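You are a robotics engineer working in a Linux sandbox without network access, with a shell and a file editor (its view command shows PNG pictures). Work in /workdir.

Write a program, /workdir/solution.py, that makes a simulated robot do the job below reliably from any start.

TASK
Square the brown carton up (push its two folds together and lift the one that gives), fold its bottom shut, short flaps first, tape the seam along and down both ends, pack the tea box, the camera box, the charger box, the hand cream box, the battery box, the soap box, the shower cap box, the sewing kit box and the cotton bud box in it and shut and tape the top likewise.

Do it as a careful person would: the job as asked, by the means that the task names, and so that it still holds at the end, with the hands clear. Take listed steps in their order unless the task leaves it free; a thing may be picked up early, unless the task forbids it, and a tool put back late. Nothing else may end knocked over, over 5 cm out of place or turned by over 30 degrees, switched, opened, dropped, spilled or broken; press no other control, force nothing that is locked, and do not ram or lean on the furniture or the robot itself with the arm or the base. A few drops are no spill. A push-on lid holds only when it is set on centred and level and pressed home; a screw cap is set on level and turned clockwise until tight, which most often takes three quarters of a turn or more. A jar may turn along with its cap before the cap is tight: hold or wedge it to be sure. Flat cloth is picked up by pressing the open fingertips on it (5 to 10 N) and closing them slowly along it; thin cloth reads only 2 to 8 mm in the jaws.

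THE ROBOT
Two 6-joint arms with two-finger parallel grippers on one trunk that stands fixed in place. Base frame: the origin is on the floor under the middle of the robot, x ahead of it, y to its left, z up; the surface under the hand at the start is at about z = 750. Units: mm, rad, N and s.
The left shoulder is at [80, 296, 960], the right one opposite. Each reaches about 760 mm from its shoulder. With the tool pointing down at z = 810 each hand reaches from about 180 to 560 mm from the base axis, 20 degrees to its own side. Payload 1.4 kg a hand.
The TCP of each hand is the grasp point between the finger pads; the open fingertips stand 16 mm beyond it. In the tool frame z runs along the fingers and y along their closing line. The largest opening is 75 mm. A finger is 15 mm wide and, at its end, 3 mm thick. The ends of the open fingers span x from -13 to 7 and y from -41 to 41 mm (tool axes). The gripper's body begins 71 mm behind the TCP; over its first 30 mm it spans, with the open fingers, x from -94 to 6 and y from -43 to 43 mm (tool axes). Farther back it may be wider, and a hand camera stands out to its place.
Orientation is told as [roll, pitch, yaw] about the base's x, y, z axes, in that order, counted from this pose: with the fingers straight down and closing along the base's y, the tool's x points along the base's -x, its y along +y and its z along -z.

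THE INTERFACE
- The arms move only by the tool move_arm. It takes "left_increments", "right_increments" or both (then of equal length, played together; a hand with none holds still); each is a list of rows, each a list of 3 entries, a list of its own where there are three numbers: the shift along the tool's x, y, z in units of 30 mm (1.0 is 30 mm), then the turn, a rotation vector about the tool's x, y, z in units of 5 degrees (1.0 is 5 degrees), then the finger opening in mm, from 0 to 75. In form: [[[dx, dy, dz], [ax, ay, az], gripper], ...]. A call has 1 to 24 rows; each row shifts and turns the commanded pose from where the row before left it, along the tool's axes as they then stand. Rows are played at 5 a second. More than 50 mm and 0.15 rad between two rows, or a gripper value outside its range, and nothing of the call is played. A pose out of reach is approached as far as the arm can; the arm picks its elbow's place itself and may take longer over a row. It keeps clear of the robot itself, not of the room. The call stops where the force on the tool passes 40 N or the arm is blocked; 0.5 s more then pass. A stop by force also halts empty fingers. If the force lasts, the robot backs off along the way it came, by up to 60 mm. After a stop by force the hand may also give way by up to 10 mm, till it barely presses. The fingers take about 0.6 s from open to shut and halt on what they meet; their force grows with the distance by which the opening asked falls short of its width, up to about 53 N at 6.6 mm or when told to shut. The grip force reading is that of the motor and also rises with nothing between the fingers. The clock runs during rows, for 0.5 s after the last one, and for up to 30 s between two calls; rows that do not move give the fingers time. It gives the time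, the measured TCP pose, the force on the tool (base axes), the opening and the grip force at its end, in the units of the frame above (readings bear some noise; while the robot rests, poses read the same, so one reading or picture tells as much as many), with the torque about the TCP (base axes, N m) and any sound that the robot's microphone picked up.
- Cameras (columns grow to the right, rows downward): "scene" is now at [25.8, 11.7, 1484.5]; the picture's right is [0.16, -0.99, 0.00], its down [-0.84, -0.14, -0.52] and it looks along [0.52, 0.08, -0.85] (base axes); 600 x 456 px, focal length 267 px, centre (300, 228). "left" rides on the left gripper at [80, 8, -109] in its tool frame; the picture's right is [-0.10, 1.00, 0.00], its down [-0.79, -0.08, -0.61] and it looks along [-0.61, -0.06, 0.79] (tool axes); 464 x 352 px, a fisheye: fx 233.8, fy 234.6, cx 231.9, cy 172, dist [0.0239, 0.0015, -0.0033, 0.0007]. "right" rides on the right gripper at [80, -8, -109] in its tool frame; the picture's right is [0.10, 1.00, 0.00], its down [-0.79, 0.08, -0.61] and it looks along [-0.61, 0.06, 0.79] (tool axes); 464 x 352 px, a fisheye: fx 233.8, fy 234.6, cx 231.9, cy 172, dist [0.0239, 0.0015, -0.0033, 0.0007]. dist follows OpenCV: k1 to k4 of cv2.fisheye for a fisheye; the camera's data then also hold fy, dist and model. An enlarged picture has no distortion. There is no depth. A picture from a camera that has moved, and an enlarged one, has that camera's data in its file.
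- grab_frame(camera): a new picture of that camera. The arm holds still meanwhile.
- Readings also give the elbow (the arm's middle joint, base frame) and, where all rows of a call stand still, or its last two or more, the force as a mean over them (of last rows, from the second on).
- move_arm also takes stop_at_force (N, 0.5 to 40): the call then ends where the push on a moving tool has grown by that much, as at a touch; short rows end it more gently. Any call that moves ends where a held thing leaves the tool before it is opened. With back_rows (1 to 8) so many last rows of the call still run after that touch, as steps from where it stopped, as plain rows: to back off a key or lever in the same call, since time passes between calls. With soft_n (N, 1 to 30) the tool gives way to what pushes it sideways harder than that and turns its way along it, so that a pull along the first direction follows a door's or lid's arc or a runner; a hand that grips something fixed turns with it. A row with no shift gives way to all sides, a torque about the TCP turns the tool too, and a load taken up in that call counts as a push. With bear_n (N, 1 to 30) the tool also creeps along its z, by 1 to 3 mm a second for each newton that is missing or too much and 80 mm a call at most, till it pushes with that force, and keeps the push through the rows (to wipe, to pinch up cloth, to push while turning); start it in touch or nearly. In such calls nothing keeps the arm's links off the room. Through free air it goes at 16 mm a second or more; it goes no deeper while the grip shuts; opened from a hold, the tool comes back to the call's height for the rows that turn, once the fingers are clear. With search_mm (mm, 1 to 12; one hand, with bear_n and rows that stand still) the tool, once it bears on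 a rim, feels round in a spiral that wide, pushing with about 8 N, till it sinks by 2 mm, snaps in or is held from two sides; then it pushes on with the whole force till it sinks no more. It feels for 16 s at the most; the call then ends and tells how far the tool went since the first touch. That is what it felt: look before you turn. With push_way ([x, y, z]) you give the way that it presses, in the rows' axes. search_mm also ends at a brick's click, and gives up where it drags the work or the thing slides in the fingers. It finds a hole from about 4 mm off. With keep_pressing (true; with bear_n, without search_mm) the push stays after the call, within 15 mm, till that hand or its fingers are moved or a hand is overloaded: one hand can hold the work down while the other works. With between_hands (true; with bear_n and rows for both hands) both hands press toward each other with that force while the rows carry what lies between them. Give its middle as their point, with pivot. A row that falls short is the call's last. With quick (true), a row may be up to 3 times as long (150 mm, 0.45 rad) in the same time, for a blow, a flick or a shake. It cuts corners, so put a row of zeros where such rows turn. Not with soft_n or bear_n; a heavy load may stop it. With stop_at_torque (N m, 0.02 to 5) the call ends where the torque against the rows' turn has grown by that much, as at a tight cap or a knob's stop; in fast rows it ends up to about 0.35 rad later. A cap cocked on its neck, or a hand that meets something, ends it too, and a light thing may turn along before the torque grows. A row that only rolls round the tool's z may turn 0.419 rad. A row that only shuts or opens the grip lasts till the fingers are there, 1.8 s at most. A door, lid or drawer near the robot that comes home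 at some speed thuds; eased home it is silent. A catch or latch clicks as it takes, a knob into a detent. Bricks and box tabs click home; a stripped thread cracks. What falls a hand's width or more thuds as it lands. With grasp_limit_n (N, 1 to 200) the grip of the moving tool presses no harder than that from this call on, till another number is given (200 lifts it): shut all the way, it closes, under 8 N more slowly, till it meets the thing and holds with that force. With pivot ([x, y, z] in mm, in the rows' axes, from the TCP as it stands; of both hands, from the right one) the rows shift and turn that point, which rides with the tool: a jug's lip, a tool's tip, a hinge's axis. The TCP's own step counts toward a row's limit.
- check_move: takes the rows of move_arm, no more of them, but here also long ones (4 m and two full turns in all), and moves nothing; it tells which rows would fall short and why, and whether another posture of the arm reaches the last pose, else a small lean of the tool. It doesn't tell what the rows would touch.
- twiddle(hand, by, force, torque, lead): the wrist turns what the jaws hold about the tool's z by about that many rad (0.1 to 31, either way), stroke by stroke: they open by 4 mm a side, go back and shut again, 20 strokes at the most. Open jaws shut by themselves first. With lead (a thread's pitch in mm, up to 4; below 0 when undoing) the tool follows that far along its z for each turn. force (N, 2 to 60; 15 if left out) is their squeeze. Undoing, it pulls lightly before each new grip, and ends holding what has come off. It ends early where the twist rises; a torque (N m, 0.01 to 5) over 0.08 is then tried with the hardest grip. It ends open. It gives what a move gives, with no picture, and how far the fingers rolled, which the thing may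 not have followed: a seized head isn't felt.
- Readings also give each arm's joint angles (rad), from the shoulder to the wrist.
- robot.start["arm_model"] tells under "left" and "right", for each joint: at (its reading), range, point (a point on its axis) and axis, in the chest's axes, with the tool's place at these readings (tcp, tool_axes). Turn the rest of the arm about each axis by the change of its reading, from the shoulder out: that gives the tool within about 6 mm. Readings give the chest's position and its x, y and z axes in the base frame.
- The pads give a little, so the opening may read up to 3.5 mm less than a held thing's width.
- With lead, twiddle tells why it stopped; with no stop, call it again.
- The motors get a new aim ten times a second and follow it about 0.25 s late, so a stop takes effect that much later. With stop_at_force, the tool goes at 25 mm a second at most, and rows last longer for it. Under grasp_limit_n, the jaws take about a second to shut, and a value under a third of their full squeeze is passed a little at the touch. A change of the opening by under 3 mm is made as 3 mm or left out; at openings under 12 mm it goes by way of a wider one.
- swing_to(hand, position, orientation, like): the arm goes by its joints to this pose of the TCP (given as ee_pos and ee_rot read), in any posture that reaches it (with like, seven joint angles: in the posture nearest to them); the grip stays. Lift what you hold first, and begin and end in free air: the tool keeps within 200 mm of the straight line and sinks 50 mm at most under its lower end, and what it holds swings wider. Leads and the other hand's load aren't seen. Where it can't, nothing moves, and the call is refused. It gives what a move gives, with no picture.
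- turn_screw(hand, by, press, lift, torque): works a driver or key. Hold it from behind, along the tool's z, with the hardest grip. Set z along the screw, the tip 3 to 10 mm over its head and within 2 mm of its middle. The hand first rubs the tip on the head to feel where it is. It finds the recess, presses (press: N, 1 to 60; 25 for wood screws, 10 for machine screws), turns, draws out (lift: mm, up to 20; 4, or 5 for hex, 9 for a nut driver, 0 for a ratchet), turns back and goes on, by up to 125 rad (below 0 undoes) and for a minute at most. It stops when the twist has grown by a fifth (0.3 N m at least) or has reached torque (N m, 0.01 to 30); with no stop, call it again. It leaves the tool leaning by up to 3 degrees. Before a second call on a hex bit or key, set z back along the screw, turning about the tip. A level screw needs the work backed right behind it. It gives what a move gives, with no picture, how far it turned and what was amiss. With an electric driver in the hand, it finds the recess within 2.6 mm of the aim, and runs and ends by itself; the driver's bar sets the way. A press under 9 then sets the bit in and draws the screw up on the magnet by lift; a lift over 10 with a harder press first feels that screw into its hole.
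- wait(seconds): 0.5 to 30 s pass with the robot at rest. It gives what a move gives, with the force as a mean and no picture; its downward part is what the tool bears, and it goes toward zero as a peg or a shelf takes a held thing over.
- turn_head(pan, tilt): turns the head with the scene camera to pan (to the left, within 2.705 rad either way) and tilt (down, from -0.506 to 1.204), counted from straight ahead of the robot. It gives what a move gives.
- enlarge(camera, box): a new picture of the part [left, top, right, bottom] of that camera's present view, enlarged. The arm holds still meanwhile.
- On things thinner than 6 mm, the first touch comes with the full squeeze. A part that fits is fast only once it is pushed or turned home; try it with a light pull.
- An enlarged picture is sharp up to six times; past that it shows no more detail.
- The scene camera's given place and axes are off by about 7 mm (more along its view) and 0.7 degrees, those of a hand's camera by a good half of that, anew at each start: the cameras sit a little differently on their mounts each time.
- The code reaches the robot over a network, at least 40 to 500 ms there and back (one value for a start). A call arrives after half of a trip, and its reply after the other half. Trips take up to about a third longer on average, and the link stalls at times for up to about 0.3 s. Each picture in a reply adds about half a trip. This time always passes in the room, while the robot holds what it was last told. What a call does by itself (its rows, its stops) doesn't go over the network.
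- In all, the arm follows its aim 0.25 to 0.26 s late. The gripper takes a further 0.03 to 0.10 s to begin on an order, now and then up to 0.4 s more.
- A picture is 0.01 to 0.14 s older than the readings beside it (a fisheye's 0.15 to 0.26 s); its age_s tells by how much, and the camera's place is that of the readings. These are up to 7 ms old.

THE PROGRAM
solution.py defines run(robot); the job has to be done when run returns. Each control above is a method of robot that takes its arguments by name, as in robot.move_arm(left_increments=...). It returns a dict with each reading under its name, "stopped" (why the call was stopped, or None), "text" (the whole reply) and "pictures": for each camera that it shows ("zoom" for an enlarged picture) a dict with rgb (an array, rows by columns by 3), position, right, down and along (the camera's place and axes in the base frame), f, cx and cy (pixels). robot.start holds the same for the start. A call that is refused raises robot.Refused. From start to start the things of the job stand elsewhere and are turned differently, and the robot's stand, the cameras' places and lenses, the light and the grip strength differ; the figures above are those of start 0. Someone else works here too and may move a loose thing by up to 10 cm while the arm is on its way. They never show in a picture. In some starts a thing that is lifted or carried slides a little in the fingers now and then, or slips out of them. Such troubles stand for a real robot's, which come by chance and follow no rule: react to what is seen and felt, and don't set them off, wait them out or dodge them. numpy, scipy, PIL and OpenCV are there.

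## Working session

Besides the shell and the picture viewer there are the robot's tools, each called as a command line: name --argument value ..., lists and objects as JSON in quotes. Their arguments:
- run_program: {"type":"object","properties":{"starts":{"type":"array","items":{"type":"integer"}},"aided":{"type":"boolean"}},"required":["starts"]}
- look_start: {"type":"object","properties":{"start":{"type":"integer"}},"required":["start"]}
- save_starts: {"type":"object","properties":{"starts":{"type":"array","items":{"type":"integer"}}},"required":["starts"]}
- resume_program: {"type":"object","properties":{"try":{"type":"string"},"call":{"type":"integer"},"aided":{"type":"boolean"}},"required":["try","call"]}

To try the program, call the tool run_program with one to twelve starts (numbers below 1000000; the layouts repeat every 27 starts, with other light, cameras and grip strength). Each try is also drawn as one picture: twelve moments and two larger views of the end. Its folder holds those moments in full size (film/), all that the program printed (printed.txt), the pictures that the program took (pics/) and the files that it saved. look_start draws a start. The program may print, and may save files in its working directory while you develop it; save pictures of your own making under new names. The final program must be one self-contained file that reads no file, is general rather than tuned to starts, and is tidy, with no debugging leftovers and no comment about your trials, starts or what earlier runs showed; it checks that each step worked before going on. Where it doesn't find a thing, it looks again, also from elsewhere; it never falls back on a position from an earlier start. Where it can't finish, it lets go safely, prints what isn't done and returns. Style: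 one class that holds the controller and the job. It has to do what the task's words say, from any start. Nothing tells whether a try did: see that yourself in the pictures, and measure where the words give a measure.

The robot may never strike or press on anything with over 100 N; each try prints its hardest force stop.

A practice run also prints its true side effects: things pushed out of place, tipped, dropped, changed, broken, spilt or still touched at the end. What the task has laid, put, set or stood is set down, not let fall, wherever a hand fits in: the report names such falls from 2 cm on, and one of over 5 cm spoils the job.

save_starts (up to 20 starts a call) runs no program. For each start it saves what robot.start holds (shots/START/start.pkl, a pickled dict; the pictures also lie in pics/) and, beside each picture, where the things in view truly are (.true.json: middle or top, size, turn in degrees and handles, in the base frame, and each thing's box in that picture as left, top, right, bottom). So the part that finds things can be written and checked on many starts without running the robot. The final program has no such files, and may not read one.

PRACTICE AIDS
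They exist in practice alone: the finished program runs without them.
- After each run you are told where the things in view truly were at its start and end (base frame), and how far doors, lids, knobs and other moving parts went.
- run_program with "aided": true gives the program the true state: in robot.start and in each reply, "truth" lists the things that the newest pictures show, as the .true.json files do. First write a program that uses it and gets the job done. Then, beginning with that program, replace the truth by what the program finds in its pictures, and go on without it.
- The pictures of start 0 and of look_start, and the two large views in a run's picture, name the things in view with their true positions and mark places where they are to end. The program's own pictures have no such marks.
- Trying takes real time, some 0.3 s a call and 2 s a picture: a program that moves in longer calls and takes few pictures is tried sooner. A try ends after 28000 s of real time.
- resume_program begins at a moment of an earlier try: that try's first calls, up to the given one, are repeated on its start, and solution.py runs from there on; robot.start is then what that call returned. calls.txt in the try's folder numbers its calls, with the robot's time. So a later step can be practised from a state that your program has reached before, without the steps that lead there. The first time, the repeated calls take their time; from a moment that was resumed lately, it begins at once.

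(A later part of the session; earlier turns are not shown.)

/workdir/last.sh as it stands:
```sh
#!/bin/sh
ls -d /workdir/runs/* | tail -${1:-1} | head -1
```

run_program --starts '[1]' --aided true

```text
start 1: the program ran to its end; ended at 23 s after 89 calls; force stops 1, the hardest at 40 N; side effects: none; picture: runs/061_start1/film.png
truly, at the start (base frame, mm): brown carton middle [470.0, -60.0, 752.0], turned -90.0 degrees; tea box middle [409.0, 318.0, 773.0], turned -147.0 degrees; brown carton inside top [425.0, -60.0, 838.0], turned -90.0 degrees; camera box middle [517.0, 304.0, 772.0], turned 94.0 degrees; charger box middle [616.0, 211.0, 767.0], turned -134.0 degrees; hand cream box middle [540.0, 130.0, 768.0], turned -87.0 degrees; battery box middle [711.0, -104.0, 764.0], turned -3.0 degrees; soap box middle [449.0, 214.0, 762.0], turned 11.0 degrees; shower cap box middle [713.0, 95.0, 762.0], turned -14.0 degrees; sewing kit box middle [340.0, 221.0, 760.0], turned 140.0 degrees; cotton bud box middle [660.0, -239.0, 761.0], turned 65.0 degrees; blue tape gun middle [488.0, -461.0, 779.0], turned 2.0 degrees; brown carton back bottom flap middle [376.0, -230.0, 762.0], turned to 0.0 degrees (shut 90.0, open 0.0); brown carton left bottom flap middle [380.0, -25.0, 759.0], turned to 0.0 degrees (shut 90.0, open 0.0); brown carton left wall middle [470.0, -25.0, 759.0], turned to 2.0 degrees (shut 90.0, open 0.0); brown carton front bottom flap middle [376.0, -60.0, 752.0], turned to 0.0 degrees (shut 90.0, open 0.0)
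truly, at the end (base frame, mm): brown carton middle [484.0, -62.0, 752.0], turned -112.0 degrees; tea box middle [409.0, 318.0, 773.0], turned -147.0 degrees; brown carton inside top [443.0, -45.0, 838.0], turned -112.0 degrees; camera box middle [517.0, 304.0, 772.0], turned 94.0 degrees; charger box middle [616.0, 211.0, 767.0], turned -134.0 degrees; hand cream box middle [540.0, 130.0, 768.0], turned -87.0 degrees; battery box middle [711.0, -104.0, 764.0], turned -3.0 degrees; soap box middle [449.0, 214.0, 762.0], turned 11.0 degrees; shower cap box middle [713.0, 95.0, 762.0], turned -14.0 degrees; sewing kit box middle [340.0, 221.0, 760.0], turned 140.0 degrees; cotton bud box middle [660.0, -239.0, 761.0], turned 65.0 degrees; brown carton back wall middle [421.0, -220.0, 762.0], turned to 178.0 degrees (shut 90.0, open 0.0); brown carton back bottom flap middle [334.0, -185.0, 762.0], turned to 0.0 degrees (shut 90.0, open 0.0); brown carton back top flap middle [508.0, -254.0, 762.0], turned to 0.0 degrees (shut 90.0, open 0.0); brown carton left wall middle [497.0, -29.0, 759.0], turned to 2.0 degrees (shut 90.0, open 0.0); brown carton front bottom flap middle [397.0, -27.0, 752.0], turned to 0.0 degrees (shut 90.0, open 0.0)
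truly, parts that move: brown carton back bottom flap turns from 90 (shut) to 0 (open) degrees: 0 at the start, 0 to 0 on the way, 0 at the end; brown carton left bottom flap turns from 90 (shut) to 0 (open) degrees: 0 at the start, 0 to 0 on the way, 0 at the end; brown carton left wall turns from 90 (shut) to 0 (open) degrees: 2 at the start, 2 to 2 on the way, 2 at the end; brown carton front bottom flap turns from 90 (shut) to 0 (open) degrees: 0 at the start, 0 to 0 on the way, 0 at the end; brown carton back wall turns from 90 (shut) to 0 (open) degrees: 178 at the start, 178 to 178 on the way, 178 at the end; brown carton back top flap turns from 90 (shut) to 0 (open) degrees: 0 at the start, 0 to 0 on the way, 0 at the end; brown carton front top flap turns from 90 (shut) to 0 (open) degrees: 0 at the start, 0 to 0 on the way, 0 at the end
Traceback (most recent call last):
  File "solution.py", line 13, in run
    _G['run'](robot)
    ~~~~~~~~~^^^^^^^
  File "dev/e1.py", line 19, in run
  File "tmp/all.py", line 194, in move
  File "tmp/all.py", line 217, in leg
RuntimeError: the right hand cannot reach [ 468. -147.  810.]
```

```bash
cd /workdir && cat $(./last.sh)/log.txt | cut -c1-260
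```

```text
-100 800 35 xmin 325.0 wrist [ 214.  -100.   931.4] right hand would fall short: row 2 (row 2: the arm would meet the robot's body; short by 5.0 mm and 0.0 rad; no clear posture reac
-100 900 35 xmin 135.0 wrist [  24.  -100.  1031.4] right hand would fall short: row 2 (row 2: the arm would meet the robot's body; short by 5.0 mm and 0.0 rad; no clear posture reac
-100 1000 35 xmin 135.0 wrist [  24.  -100.  1131.4] right hand would fall short: row 2 (row 2: the arm would meet the robot's body; short by 5.0 mm and 0.0 rad; no clear posture reac
-220 800 35 xmin 325.0 wrist [ 214.  -220.   931.4] right hand would fall short: row 2 (row 2: the arm would meet the robot's body; short by 5.0 mm and 0.0 rad; no clear posture reac
0 800 35 xmin 325.0 wrist [214.    0.  931.4] right hand would fall short: row 2 (row 2: the arm would meet the robot's body; short by 6.0 mm and 0.0 rad; no clear posture reac
0 900 10 xmin 315.0 wrist [158.9   0.  972.2] right hand would fall short: row 2 (row 2: the arm would meet the robot's body; short by 5.0 mm and 0.0 rad; no clear posture reac
100 900 10 xmin 315.0 wrist [158.9 100.  972.2] right hand would fall short: row 2 (row 2: the arm would meet the robot's body; short by 5.0 mm and 0.0 rad; no clear posture reac
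-100 800 60 xmin 315.0 wrist [ 270. -100.  966.] right hand would fall short: row 2 (row 2: the arm would meet the robot's body; short by 3.0 mm and 0.0 rad; no clear posture reac
-100 950 60 xmin 105.0 wrist [  60. -100. 1116.] right hand would fall short: row 2 (row 2: the arm would meet the robot's body; short by 3.0 mm and 0.0 rad; no clear posture reac
-100 800 90 xmin 170.0 wrist [ 214.  -100.   966.3] right hand would fall short: row 2 (row 2: the arm would meet the robot's body; short by 6.0 mm and 0.0 rad; no clear posture reac
-100 950 90 xmin 105.0 wrist [ 149.  -100.  1116.3] right hand would fall short: row 2 (row 2: the arm would meet the robot's body; short by 6.0 mm and 0.0 rad; no clear posture reac
0 1050 45 xmin 145.0 wrist [  58.5    0.  1198.7] right hand would fall short: row 2 (row 2: the arm would meet the robot's body; short by 7.0 mm and 0.0 rad; no clear posture reac
every row is in reach
    {'Bbf': 0, 'Btf': 0, 'Bw': 178, 'fbf': 0, 'lbf': 0} [[470.0, -60.0, 752.0], -90.0, 0] []
 r p=[ 409.8 -142.6  779.4] err=[-0.2  2.4 -1.6] [ 0.1 -0.3  0.1] F=[2.5, -0.3, 9.3] op=0.0
    {'Bbf': 0, 'Bw': 178, 'fbf': 0, 'lbf': 0, 'lw': 2} [[441.0, -61.0, 752.0], -92.0, 0] []
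 r p=[ 471.  -141.6  779.5] err=[10.   4.4 -1.5] [ 1.6 -2.1  0.1] F=[-6.1, -0.6, 6.3] op=59.9
    {'Bbf': 0, 'Btf': 0, 'Bw': 178, 'fbf': 0, 'lw': 2} [[512.0, -61.0, 752.0], -111.0, 0] []
STOP 14 stopped in row 3 (right hand): the force on the tool passed its limit at 40 N (the readings are from after the
 r p=[ 443.8 -148.9  779.8] err=[ 0.3 -2.9  1.1] [-0.2 -0.2 -0.1] F=[4.4, 0.4, 9.3] op=0.0
    {'Bbf': 0, 'Btf': 0, 'Bw': 178, 'fbf': 0, 'lw': 2} [[484.0, -62.0, 752.0], -112.0, 0] []
Traceback (most recent call last):
  File "solution.py", line 13, in run
    _G['run'](robot)
    ~~~~~~~~~^^^^^^^
  File "dev/e1.py", line 19, in run
  File "tmp/all.py", line 194, in move
  File "tmp/all.py", line 217, in leg
RuntimeError: the right hand cannot reach [ 468. -147.  810.]
```

```bash
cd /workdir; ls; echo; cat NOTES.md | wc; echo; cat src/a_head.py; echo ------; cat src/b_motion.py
```

```text
NOTES.md
dev
dry.py
last.sh
mont.py
pics
runs
shots
show.sh
solution.py
src
start0
tmp

     74    2369   13333

"""Square up a flat carton, tape its bottom, pack nine boxes in it and tape its top."""
import re

import cv2
import numpy as np
from scipy.optimize import least_squares
from scipy.spatial.transform import Rotation

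LEFT, RIGHT = HANDS = ('left', 'right')
SIDE = {LEFT: 1, RIGHT: -1}
X, Y, Z = np.eye(3)
ZERO = np.zeros(3)

# The arms: link lengths, joint ranges, joint stiffness (N mm per rad) and frictional lag (rad).
UPPER, FORE, CRANK = 264.0, np.hypot(245, 60), np.arctan2(60, 245)
LOW = np.array([-2.58, -1.536, 0.035, -1.536, 0.035, -2.059])
HIGH = np.array([3.02, 2.059, 3.054, 1.536, 3.107, 2.059])
STIFFNESS = np.array([80, 80, 80, 10, 10, 10]) * 1000.0
LAG = np.radians([0.25, 0.66, 0.6, 0.55, 0.45, 0.43])
TIP = np.array([0, 0, 17.0])


def vec(*parts):
    return np.array(parts, float)


def unit(v):
    return v / np.linalg.norm(v, axis=-1, keepdims=True)


def norm(v):
    return np.linalg.norm(v, axis=-1)


def sin(degrees):
    return np.sin(np.radians(degrees))


def cos(degrees):
    return np.cos(np.radians(degrees))


def heading(degrees):
    return vec(cos(degrees), sin(degrees), 0)


def bearing(v):
    return np.degrees(np.arctan2(v[1], v[0]))


def wrap(degrees, period=360):
    return (degrees + period / 2) % period - period / 2


def turn(axis, degrees):
    cross = np.cross(np.eye(3), axis)
    return np.eye(3) + np.multiply.outer(sin(degrees), cross) + np.multiply.outer(1 - cos(degrees), cross @ cross)


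def rotvec(R):
    return Rotation.from_matrix(R).as_rotvec()


def tool_axes(fingers, camera):
    """Tool axes from the way the fingers point and the side that the hand camera is on."""
    z = unit(fingers)
    x = unit(camera - z * (z @ camera))
    return np.c_[x, np.cross(z, x), z]


def arm_base(hand):
    return vec(60.2, 300 * SIDE[hand], 960.1)


def forward(hand, q):
    """Joint angles to TCP and tool axes."""
    q = np.moveaxis(np.asarray(q, float), -1, 0)
    side = SIDE[hand]
    swing, fore, pitch = -side * q[0], q[1] + q[2] - CRANK, q[1] + q[2] + q[3] - np.pi / 2
    out = 20 + UPPER * np.sin(q[1]) + FORE * np.sin(fore) + 74 * np.cos(pitch)
    up = UPPER * np.cos(q[1]) + FORE * np.cos(fore) - 74 * np.sin(pitch)
    wrist = turn(Z, np.degrees(swing)) @ turn(Y, np.degrees(pitch)) @ turn(Z, side * (np.degrees(q[4]) - 90))
    R = wrist @ np.c_[-Z, Y, X] @ turn(Z, -side * np.degrees(q[5]))
    centre = arm_base(hand) + np.stack([out * np.cos(swing), out * np.sin(swing), up], -1)
    return centre + R @ vec(44, 0, 166.3), R


def inverse(hand, p, R):
    """TCP and tool axes to joint angles, with the margin to the nearest limit (below 0: out of reach)."""
    side = SIDE[hand]
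    w = p - R @ vec(44, 0, 166.3) - arm_base(hand)
    swing = np.arctan2(w[..., 1], w[..., 0])
    c, s = np.cos(swing), np.sin(swing)
    (xr, xt, xz), (zr, zt, zz) = [(a[..., 0] * c + a[..., 1] * s, a[..., 1] * c - a[..., 0] * s, a[..., 2])
                                  for a in (R[..., 0], R[..., 2])]
    yaw, pitch = np.arcsin(np.clip(zt, -1, 1)), np.arctan2(-zz, zr)
    roll = np.arctan2(xt * np.cos(yaw) - (xr * np.cos(pitch) - xz * np.sin(pitch)) * np.sin(yaw),
                      -xr * np.sin(pitch) - xz * np.cos(pitch))
    out = np.hypot(w[..., 0], w[..., 1]) - 20 - 74 * np.cos(pitch)
    up = w[..., 2] + 74 * np.sin(pitch)
    span = np.hypot(out, up)
    bend = np.arccos(np.clip((span ** 2 - UPPER ** 2 - FORE ** 2) / (2 * UPPER * FORE), -1, 1))
    shoulder = np.arctan2(out, up) - np.arctan2(FORE * np.sin(bend), UPPER + FORE * np.cos(bend))
    wrist = (pitch - shoulder - bend - CRANK + 1.5 * np.pi) % (2 * np.pi) - np.pi
    q = np.stack([-side * swing, shoulder, bend + CRANK, wrist, np.pi / 2 + side * yaw, -side * roll], -1)
    return q, np.minimum(np.minimum(q - LOW, HIGH - q).min(-1), (UPPER + FORE - span) / 100)


def give(hand, q, force, point):
    """How far the soft joints must be sent beyond q for the tool to exert a force at a point of it."""
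    p, R = forward(hand, q[:, None] + np.r_[np.zeros((1, 6)), np.eye(6)] * 1e-4)
    at = p + R @ point
    return ((at[:, 1:] - at[:, :1]) * force[..., None, :]).sum(-1) / 1e-4 / STIFFNESS


_STEPS = np.arange(-72, 73, 6.0)
LEANS = np.stack(np.meshgrid(_STEPS, _STEPS, _STEPS), -1).reshape(-1, 3)
LEANS = LEANS[norm(LEANS) < 75]
LEAN_AXES = Rotation.from_rotvec(LEANS, degrees=True).as_matrix()


def within_reach(hand, points, R, cost=(1, 1, 1), margin=0.06):
    """R, turned as little as lets the fingertips reach all the points (cost weighs the tool's axes)."""
    points = np.reshape(points, (-1, 1, 3))
    if inverse(hand, points[:, 0] - R @ TIP, np.broadcast_to(R, (len(points), 3, 3)))[1].min() >= margin:
        return R
    options = R @ LEAN_AXES
    room = inverse(hand, points - options @ TIP, options[None])[1].min(0)
    return options[np.argmin(norm(LEANS * cost) + 2000 * np.maximum(margin - room, 0))]


def way(p=None, R=None, grip=None, force=ZERO):
    """A waypoint of the TCP; None keeps what was. force is what the tool is to exert there."""
    return p, R, grip, force


def tip_way(p, R, grip=None, force=ZERO):
    return p - R @ TIP, R, grip, force


------
class Packer:
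    """The controller and the job. A step that cannot be done raises RuntimeError."""

    def __init__(self, robot):
        self.robot = robot
        self.reading = robot.start
        self.sounds = []
        self.offset = {hand: np.zeros(6) for hand in HANDS}
        self.trim = {hand: np.zeros(6) for hand in HANDS}
        self.drift = {hand: np.zeros(6) for hand in HANDS}
        self.contact = {hand: TIP for hand in HANDS}
        self.load = {hand: (0.0, ZERO) for hand in HANDS}
        self.sent = {hand: self.read_pose(hand) for hand in HANDS}
        self.want = {hand: way(*self.pose(hand), min(75.0, self.opening(hand))) for hand in HANDS}

    # ---------------------------------------------------------------- readings

    def call(self, control, **arguments):
        reply = getattr(self.robot, control)(**arguments)
        if 'left_ee_pos' in reply:
            self.reading = reply
        self.sounds += [line for line in reply['text'].split('\n') if line.startswith('heard')]
        return reply

    def read_pose(self, hand):
        R = Rotation.from_euler('xyz', self.reading[hand + '_ee_rot']).as_matrix() @ np.diag([-1.0, 1, -1])
        return vec(*self.reading[hand + '_ee_pos']), R

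    def joints(self, hand):
        return inverse(hand, *self.read_pose(hand))[0] + self.offset[hand]

    def pose(self, hand):
        return forward(hand, self.joints(hand))

    def opening(self, hand):
        return self.reading[hand + '_opening']

    # ---------------------------------------------------------------- motion

    def filled(self, hand, path):
        ways = [self.want[hand]]
        for step in path if isinstance(path, list) else [path]:
            ways.append(tuple(old if new is None else new for old, new in zip(ways[-1], step)))
        return ways

    def move(self, step=30, by_joints=False, fragile=False, **paths):
        """Takes the hands through their waypoints together; returns why it stopped short, or None."""
        ways = {hand: self.filled(hand, path) for hand, path in paths.items()}
        rows = {hand: [] for hand in ways}
        for i in range(1, max(map(len, ways.values()))):
            legs = {hand: (w[min(i - 1, len(w) - 1)], w[min(i, len(w) - 1)]) for hand, w in ways.items()}
            count = 1
            for hand, (a, b) in legs.items():
                p, R = forward(hand, self.leg(hand, a, b, 16, by_joints))
                angle = norm(rotvec(R[1:] @ R[:-1].transpose(0, 2, 1))).max()
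                count = max(count, 16 * norm(np.diff(p, axis=0)).max() / step, 16 * angle / min(0.13, step / 130),
                            norm(b[3] - a[3]) / 4, 4 * (abs(b[2] - a[2]) > 2))
            count = int(np.ceil(count - 0.01))
            for hand, (a, b) in legs.items():
                q = self.leg(hand, a, b, count, by_joints)
                rows[hand] += [(q[k], b[2], a[3] + (b[3] - a[3]) * k / count) for k in range(1, count + 1)]
        return self.play(rows, fragile)

    def swing(self, step=42, **paths):
        return self.move(step, by_joints=True, **paths)

    @staticmethod
    def leg(hand, a, b, count, by_joints):
        share = np.linspace(0, 1, count + 1)[:, None]
        if by_joints:
            q, margin = inverse(hand, np.array([a[0], b[0]]), np.array([a[1], b[1]]))
            q = q[0] + share * (q[1] - q[0])
        else:
            R = a[1] @ Rotation.from_rotvec(share * rotvec(a[1].T @ b[1])).as_matrix()
            q, margin = inverse(hand, a[0] + share * (b[0] - a[0]), R)
        if margin[1:].min() < min(margin[0], 0) - 0.06:
            raise RuntimeError(f'the {hand} hand cannot reach {np.round(b[0])}')
        return np.clip(q, LOW, HIGH)

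    def aims(self, hand, rows):
        """The poses to command for rows of (joints, grip, force), allowing for softness and friction."""
        q = np.array([row[0] for row in rows])
        weight, centre = self.load[hand]
        extra = give(hand, q, np.array([row[2] for row in rows]), self.contact[hand])
        extra += give(hand, q, weight * Z, centre) + self.trim[hand] - self.offset[hand]
        last = inverse(hand, *self.want[hand][:2])[0]
        for i, now in enumerate(q):
            self.drift[hand] = np.clip(self.drift[hand] + (now - last) / 0.003, -1, 1)
            extra[i] += LAG * self.drift[hand]
            last = now
        return list(zip(*forward(hand, np.clip(q + extra, LOW + 0.003, HIGH - 0.003))))

    def play(self, rows, fragile=False):
        """Sends rows to the arms. It goes on after harmless stops; with fragile, a lost grip ends it."""
        total = len(next(iter(rows.values())))
        done = stops = 0
        while done < total:
            part = {hand: rows[hand][done:done + 20] for hand in rows}
            aims = {hand: self.aims(hand, part[hand]) for hand in part}
            steps, source = self.increments(aims, part)
            for first in range(0, len(source), 24):
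                reply = self.call('move_arm', **{hand + '_increments': steps[hand][first:first + 24] for hand in part})
                short = re.findall(r'(left|right) hand out of reach.*?row (\d+).*?short by ([\d.]+) mm', reply['text'])
                halt = re.search(r'row (\d+)', reply['stopped'] or '')
                row = int(halt[1]) if halt else int(short[0][1]) if short else 24
                last = source[min(first + row, len(source)) - 1]
                if short or reply['stopped']:
                    break
            for hand in part:
                q, grip, force = part[hand][last]
                self.want[hand] = (*forward(hand, q), grip, force)
                self.sent[hand] = aims[hand][last]
            done += last + 1
            if reply['stopped']:
                stops += 1
                self.sent = {hand: self.read_pose(hand) for hand in HANDS}
                if fragile or stops > 3 or 'left the tool' not in reply['stopped']:
                    return self.halt(rows, reply['stopped'])
                for hand in HANDS:
                    rows.setdefault(hand, [(inverse(hand, *self.want[hand][:2])[0], *self.want[hand][2:])] * total)
                done = min(done, total - 1)
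            elif short:
                for hand, _, _ in short:
                    extra = inverse(hand, *self.sent[hand])[0] - part[hand][last][0]
                    self.sent[hand] = forward(hand, self.joints(hand) + extra)
                if max(float(gap) for _, _, gap in short) > 25:
                    return self.halt(rows, 'a hand could not get there')
        return None

    def halt(self, moving, reason):
        for hand in moving:
            self.want[hand] = way(*self.pose(hand), self.want[hand][2])
        pressing = {hand: way(force=self.want[hand][3]) for hand in HANDS if norm(self.want[hand][3])}
        if pressing:
            self.move(**pressing)
        return reason

    def increments(self, aims, rows):
        """Commanded poses as rows of move_arm, split where too long, and the pose that each row leads to."""
        steps, source, last = {hand: [] for hand in aims}, [], dict(self.sent)
        for i in range(len(next(iter(aims.values())))):
            gaps = {hand: (aims[hand][i][0] - last[hand][0], rotvec(last[hand][1].T @ aims[hand][i][1]))
                    for hand in aims}
            count = int(max(max(norm(shift) / 49, norm(spin) / 0.148) for shift, spin in gaps.values())) + 1
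            source += [i] * count
            for hand, (shift, spin) in gaps.items():
                for k in range(count):
                    R = last[hand][1] @ Rotation.from_rotvec(spin * k / count).as_matrix()
                    steps[hand].append([(R.T @ shift / count / 30).tolist(),
                                        (np.degrees(spin) / count / 5).tolist(), float(rows[hand][i][1])])
                last[hand] = aims[hand][i]
        return steps, source

    def settle(self, hand, tolerance=3.0):
        """Trims the command of a hand in free air until it reads where it is wanted."""
        for _ in range(3):
            p, R = self.pose(hand)
            if norm(p + R @ self.contact[hand] - self.want[hand][0] - self.want[hand][1] @ self.contact[hand]) < tolerance:
                return
            miss = inverse(hand, *self.want[hand][:2])[0] - self.joints(hand)
            self.trim[hand] = np.clip(self.trim[hand] + 0.9 * miss, -0.08, 0.08)
            self.move(**{hand: way()})

    def shifted(self, hand, shift, grip=None):
        return way(self.want[hand][0] + shift, None, grip)
```

```bash
cd /workdir
cat dev/d.py; echo -----; cat dry.py; echo -----; cat dev/mk.sh; echo -----; cat show.sh; echo ----; cat runs/059_start1/src_e1.py
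```

```text
import pickle, glob, time, os
np.set_printoptions(precision=1,suppress=True,linewidth=200)
class Dev(Packer):
    def __init__(s,robot,resume=None,old=None):
        s.T={}; s.n=0; s.cam=None
        Packer.__init__(s,robot)
        s.note(robot.start)
        if resume:
            s.__dict__.update(pickle.load(open(glob.glob(f'/workdir/runs/{resume[0]:03d}_*{resume[2] if len(resume)>2 else ""}/ck_{resume[1]}.pkl')[0],'rb')))
        if old:
            cmd,grip,mem,s.n,s.T=pickle.load(open(glob.glob(f'/workdir/runs/{old[0]:03d}_*/ck_{old[1]}.pkl')[0],'rb')); s.cam=mem.get('cam')
            s.sent={h:tuple(cmd[h][:2]) for h in HANDS}; s.want={h:way(*cmd[h][:2],grip[h]) for h in HANDS}
    def note(s,r):
        for t in r.get('truth') or []: s.T[t['name']]=t
        if 'scene' in r.get('pictures',{}): s.cam={k:v for k,v in r['pictures']['scene'].items() if k!='rgb'}
    def call(s,c,**a):
        r=Packer.call(s,c,**a); s.n+=1; s.note(r)
        if r.get('stopped'): print('STOP',s.n,r['stopped'][:110])
        for l in r['text'].split('\n'):
            if not l.startswith(('t:','left_','right_','chest','head pan','heard','left joints','right joints','stopped','stops so')) and c=='move_arm' and l.strip(): print('TEXT',s.n,l[:200])
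        return r
    def ck(s,tag=''):
        pickle.dump({k:v for k,v in s.__dict__.items() if k not in('robot','reading')},open(f'ck_{s.n}.pkl','wb')); print('--ck',s.n,tag,'t',s.reading['t'])
    def show(s,*hs,tag=''):
        for h in hs or HANDS:
            p,R=s.pose(h); c,C=s.want[h][:2]
            print(f"{tag} {h[0]} p={p} err={p-c} {np.degrees(rotvec(R@C.T))} F={s.reading[h+'_wrist_force']} op={s.opening(h)}")
    def pic(s,c='scene'): return s.call('grab_frame',camera=c)['pictures'][c]
    def zo(s,P,w=130):
        from vis import proj
        if s.cam is None: s.pic()
        u=np.clip(proj(s.cam,P),[w,w*.76],[600-w,456-w*.76]); s.T={k:v for k,v in s.T.items() if 'carton' not in k}
        s.call('enlarge',camera='scene',box=[int(b) for b in(u[0]-w,u[1]-w*.76,u[0]+w,u[1]+w*.76)]); s.ang()
    def ang(s):
        print('   ',{''.join(w[0] for w in n.replace('brown carton ','').replace('back','Back').split()):round(t['now']) for n,t in sorted(s.T.items()) if 'now' in t}, [s.T['brown carton'][k] for k in('centre','yaw','tilt')] if 'brown carton' in s.T else None,[x[7:] for x in s.sounds]); s.sounds=[]
-----
"""kinematic dry run of the loader's files (no physics): finds unreachable poses"""
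import sys,os,re,pickle,numpy as np
sys.path.insert(0,'/workdir/dev'); os.makedirs('/workdir/tmp/dry',exist_ok=True); os.chdir('/workdir/tmp/dry')
G={'__name__':'exp'}
os.system('cd /workdir; cat src/*.py > tmp/all.py')
for f in re.search(r'in "(.*)"\.split',open('/workdir/solution.py').read()).group(1).split(): exec(compile(open('/workdir/'+f).read(),f,'exec'),G)
class R:
    start=pickle.load(open(f'/workdir/shots/{sys.argv[1] if len(sys.argv)>1 else 1}/start.pkl','rb'))
    def __getattr__(s,n): return lambda **k: dict(s.start,stopped=None,text='',truth=[],pictures=dict(s.start['pictures'],zoom=s.start['pictures']['scene']))
D=G['Dev']; rp=D.read_pose; D.read_pose=lambda s,h: s.sent[h] if hasattr(s,'sent') else rp(s,h)
D.show=D.ang=D.ck=D.settle=lambda *a,**k:None
G['run'](R()); print('dry ok')
-----
#!/bin/sh
# loader for development runs: the program is the given files, run in order
cat > /workdir/solution.py <<EOT
import sys, traceback
sys.path.insert(0, '/workdir/dev')
_log = open('log.txt', 'w', buffering=1)
_G = {'__name__': 'exp'}
for _f in "$*".split():
    _src = open('/workdir/' + _f).read()
    open('src_' + _f.split('/')[-1], 'w').write(_src)
    exec(compile(_src, _f, 'exec'), _G)
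def run(robot):
    out = sys.stdout
    sys.stdout = _log
    try:
        _G['run'](robot)
    except Exception:
        traceback.print_exc(file=_log); print(traceback.format_exc()[-600:], file=out)
    sys.stdout = out
EOT
-----
#!/bin/sh
# show.sh [skip] [cols] [scale]
cd /workdir; d=$(./last.sh); grep -v ^reach $d/log.txt | cut -c1-240; python3 mont.py tmp/a.png ${2:-4} ${3:-0.6} $(ls $d/pics/*.png | tail -n +$((${1:-0}+1)))
----
def run(robot):
    s=Dev(robot,old=(25,33))
    def pin(h,E,yaw,phi,rel,hh,grip=None,out=0,dz=0,sh=90,L=250):
        v0=heading(yaw); u=np.cross(v0,Z); v=v0*cos(phi)-Z*sin(phi); w=v0*sin(phi)+Z*cos(phi); t=u*cos(sh)+w*sin(sh)
        z=v*cos(rel)-t*sin(rel)
        return way(vec(*E,753+dz)-SIDE[h]*u*118+t*hh-v*L-z*out,tool_axes(z,-t),grip)
    two=lambda *a,**k:{h:pin(h,*a,**k) for h in HANDS}
    def seq(L): return {h:[w[h] for w in L] for h in HANDS}
    C=vec(420,-100,880)
    E=(606,-95)
    s.swing(**two(E,0,0,60,80,50,out=110,sh=77)); s.show()
    s.move(**seq([two(E,0,0,38,75,out=50,sh=77),two(E,0,0,35,75,sh=77)])); s.show(); s.pic('left'); s.pic('right')
    s.move(left=way(grip=0),right=way(grip=0)); s.show(); s.zo(C,150); s.ck()
    s.move(15,**seq([two((590,-95),0,10,35,75,sh=88,dz=8),two((530,-90),0,28,35,75,dz=8),two((460,-85),0,45,35,75,dz=0)])); s.show(); s.zo(C,150); s.ck()
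    E=(460,-85)
    for h in HANDS:
        s.move(**{h:[way(grip=24),pin(h,E,0,45,-18,100),way(grip=0)]}); s.show(h); s.zo(C,150)
    s.ck()
    s.move(15,**seq([two((410,-100),4,62,-18,100,dz=8),two((350,-115),8,80,-18,100,dz=8),two((335,-125),10,90,-18,100,dz=0)])); s.show(); s.zo(C,150); s.ck()
    s.move(**seq([{h:way(grip=24) for h in HANDS},two((335,-125),10,90,-18,100,out=60)])); s.zo(C,150); s.ck()
```

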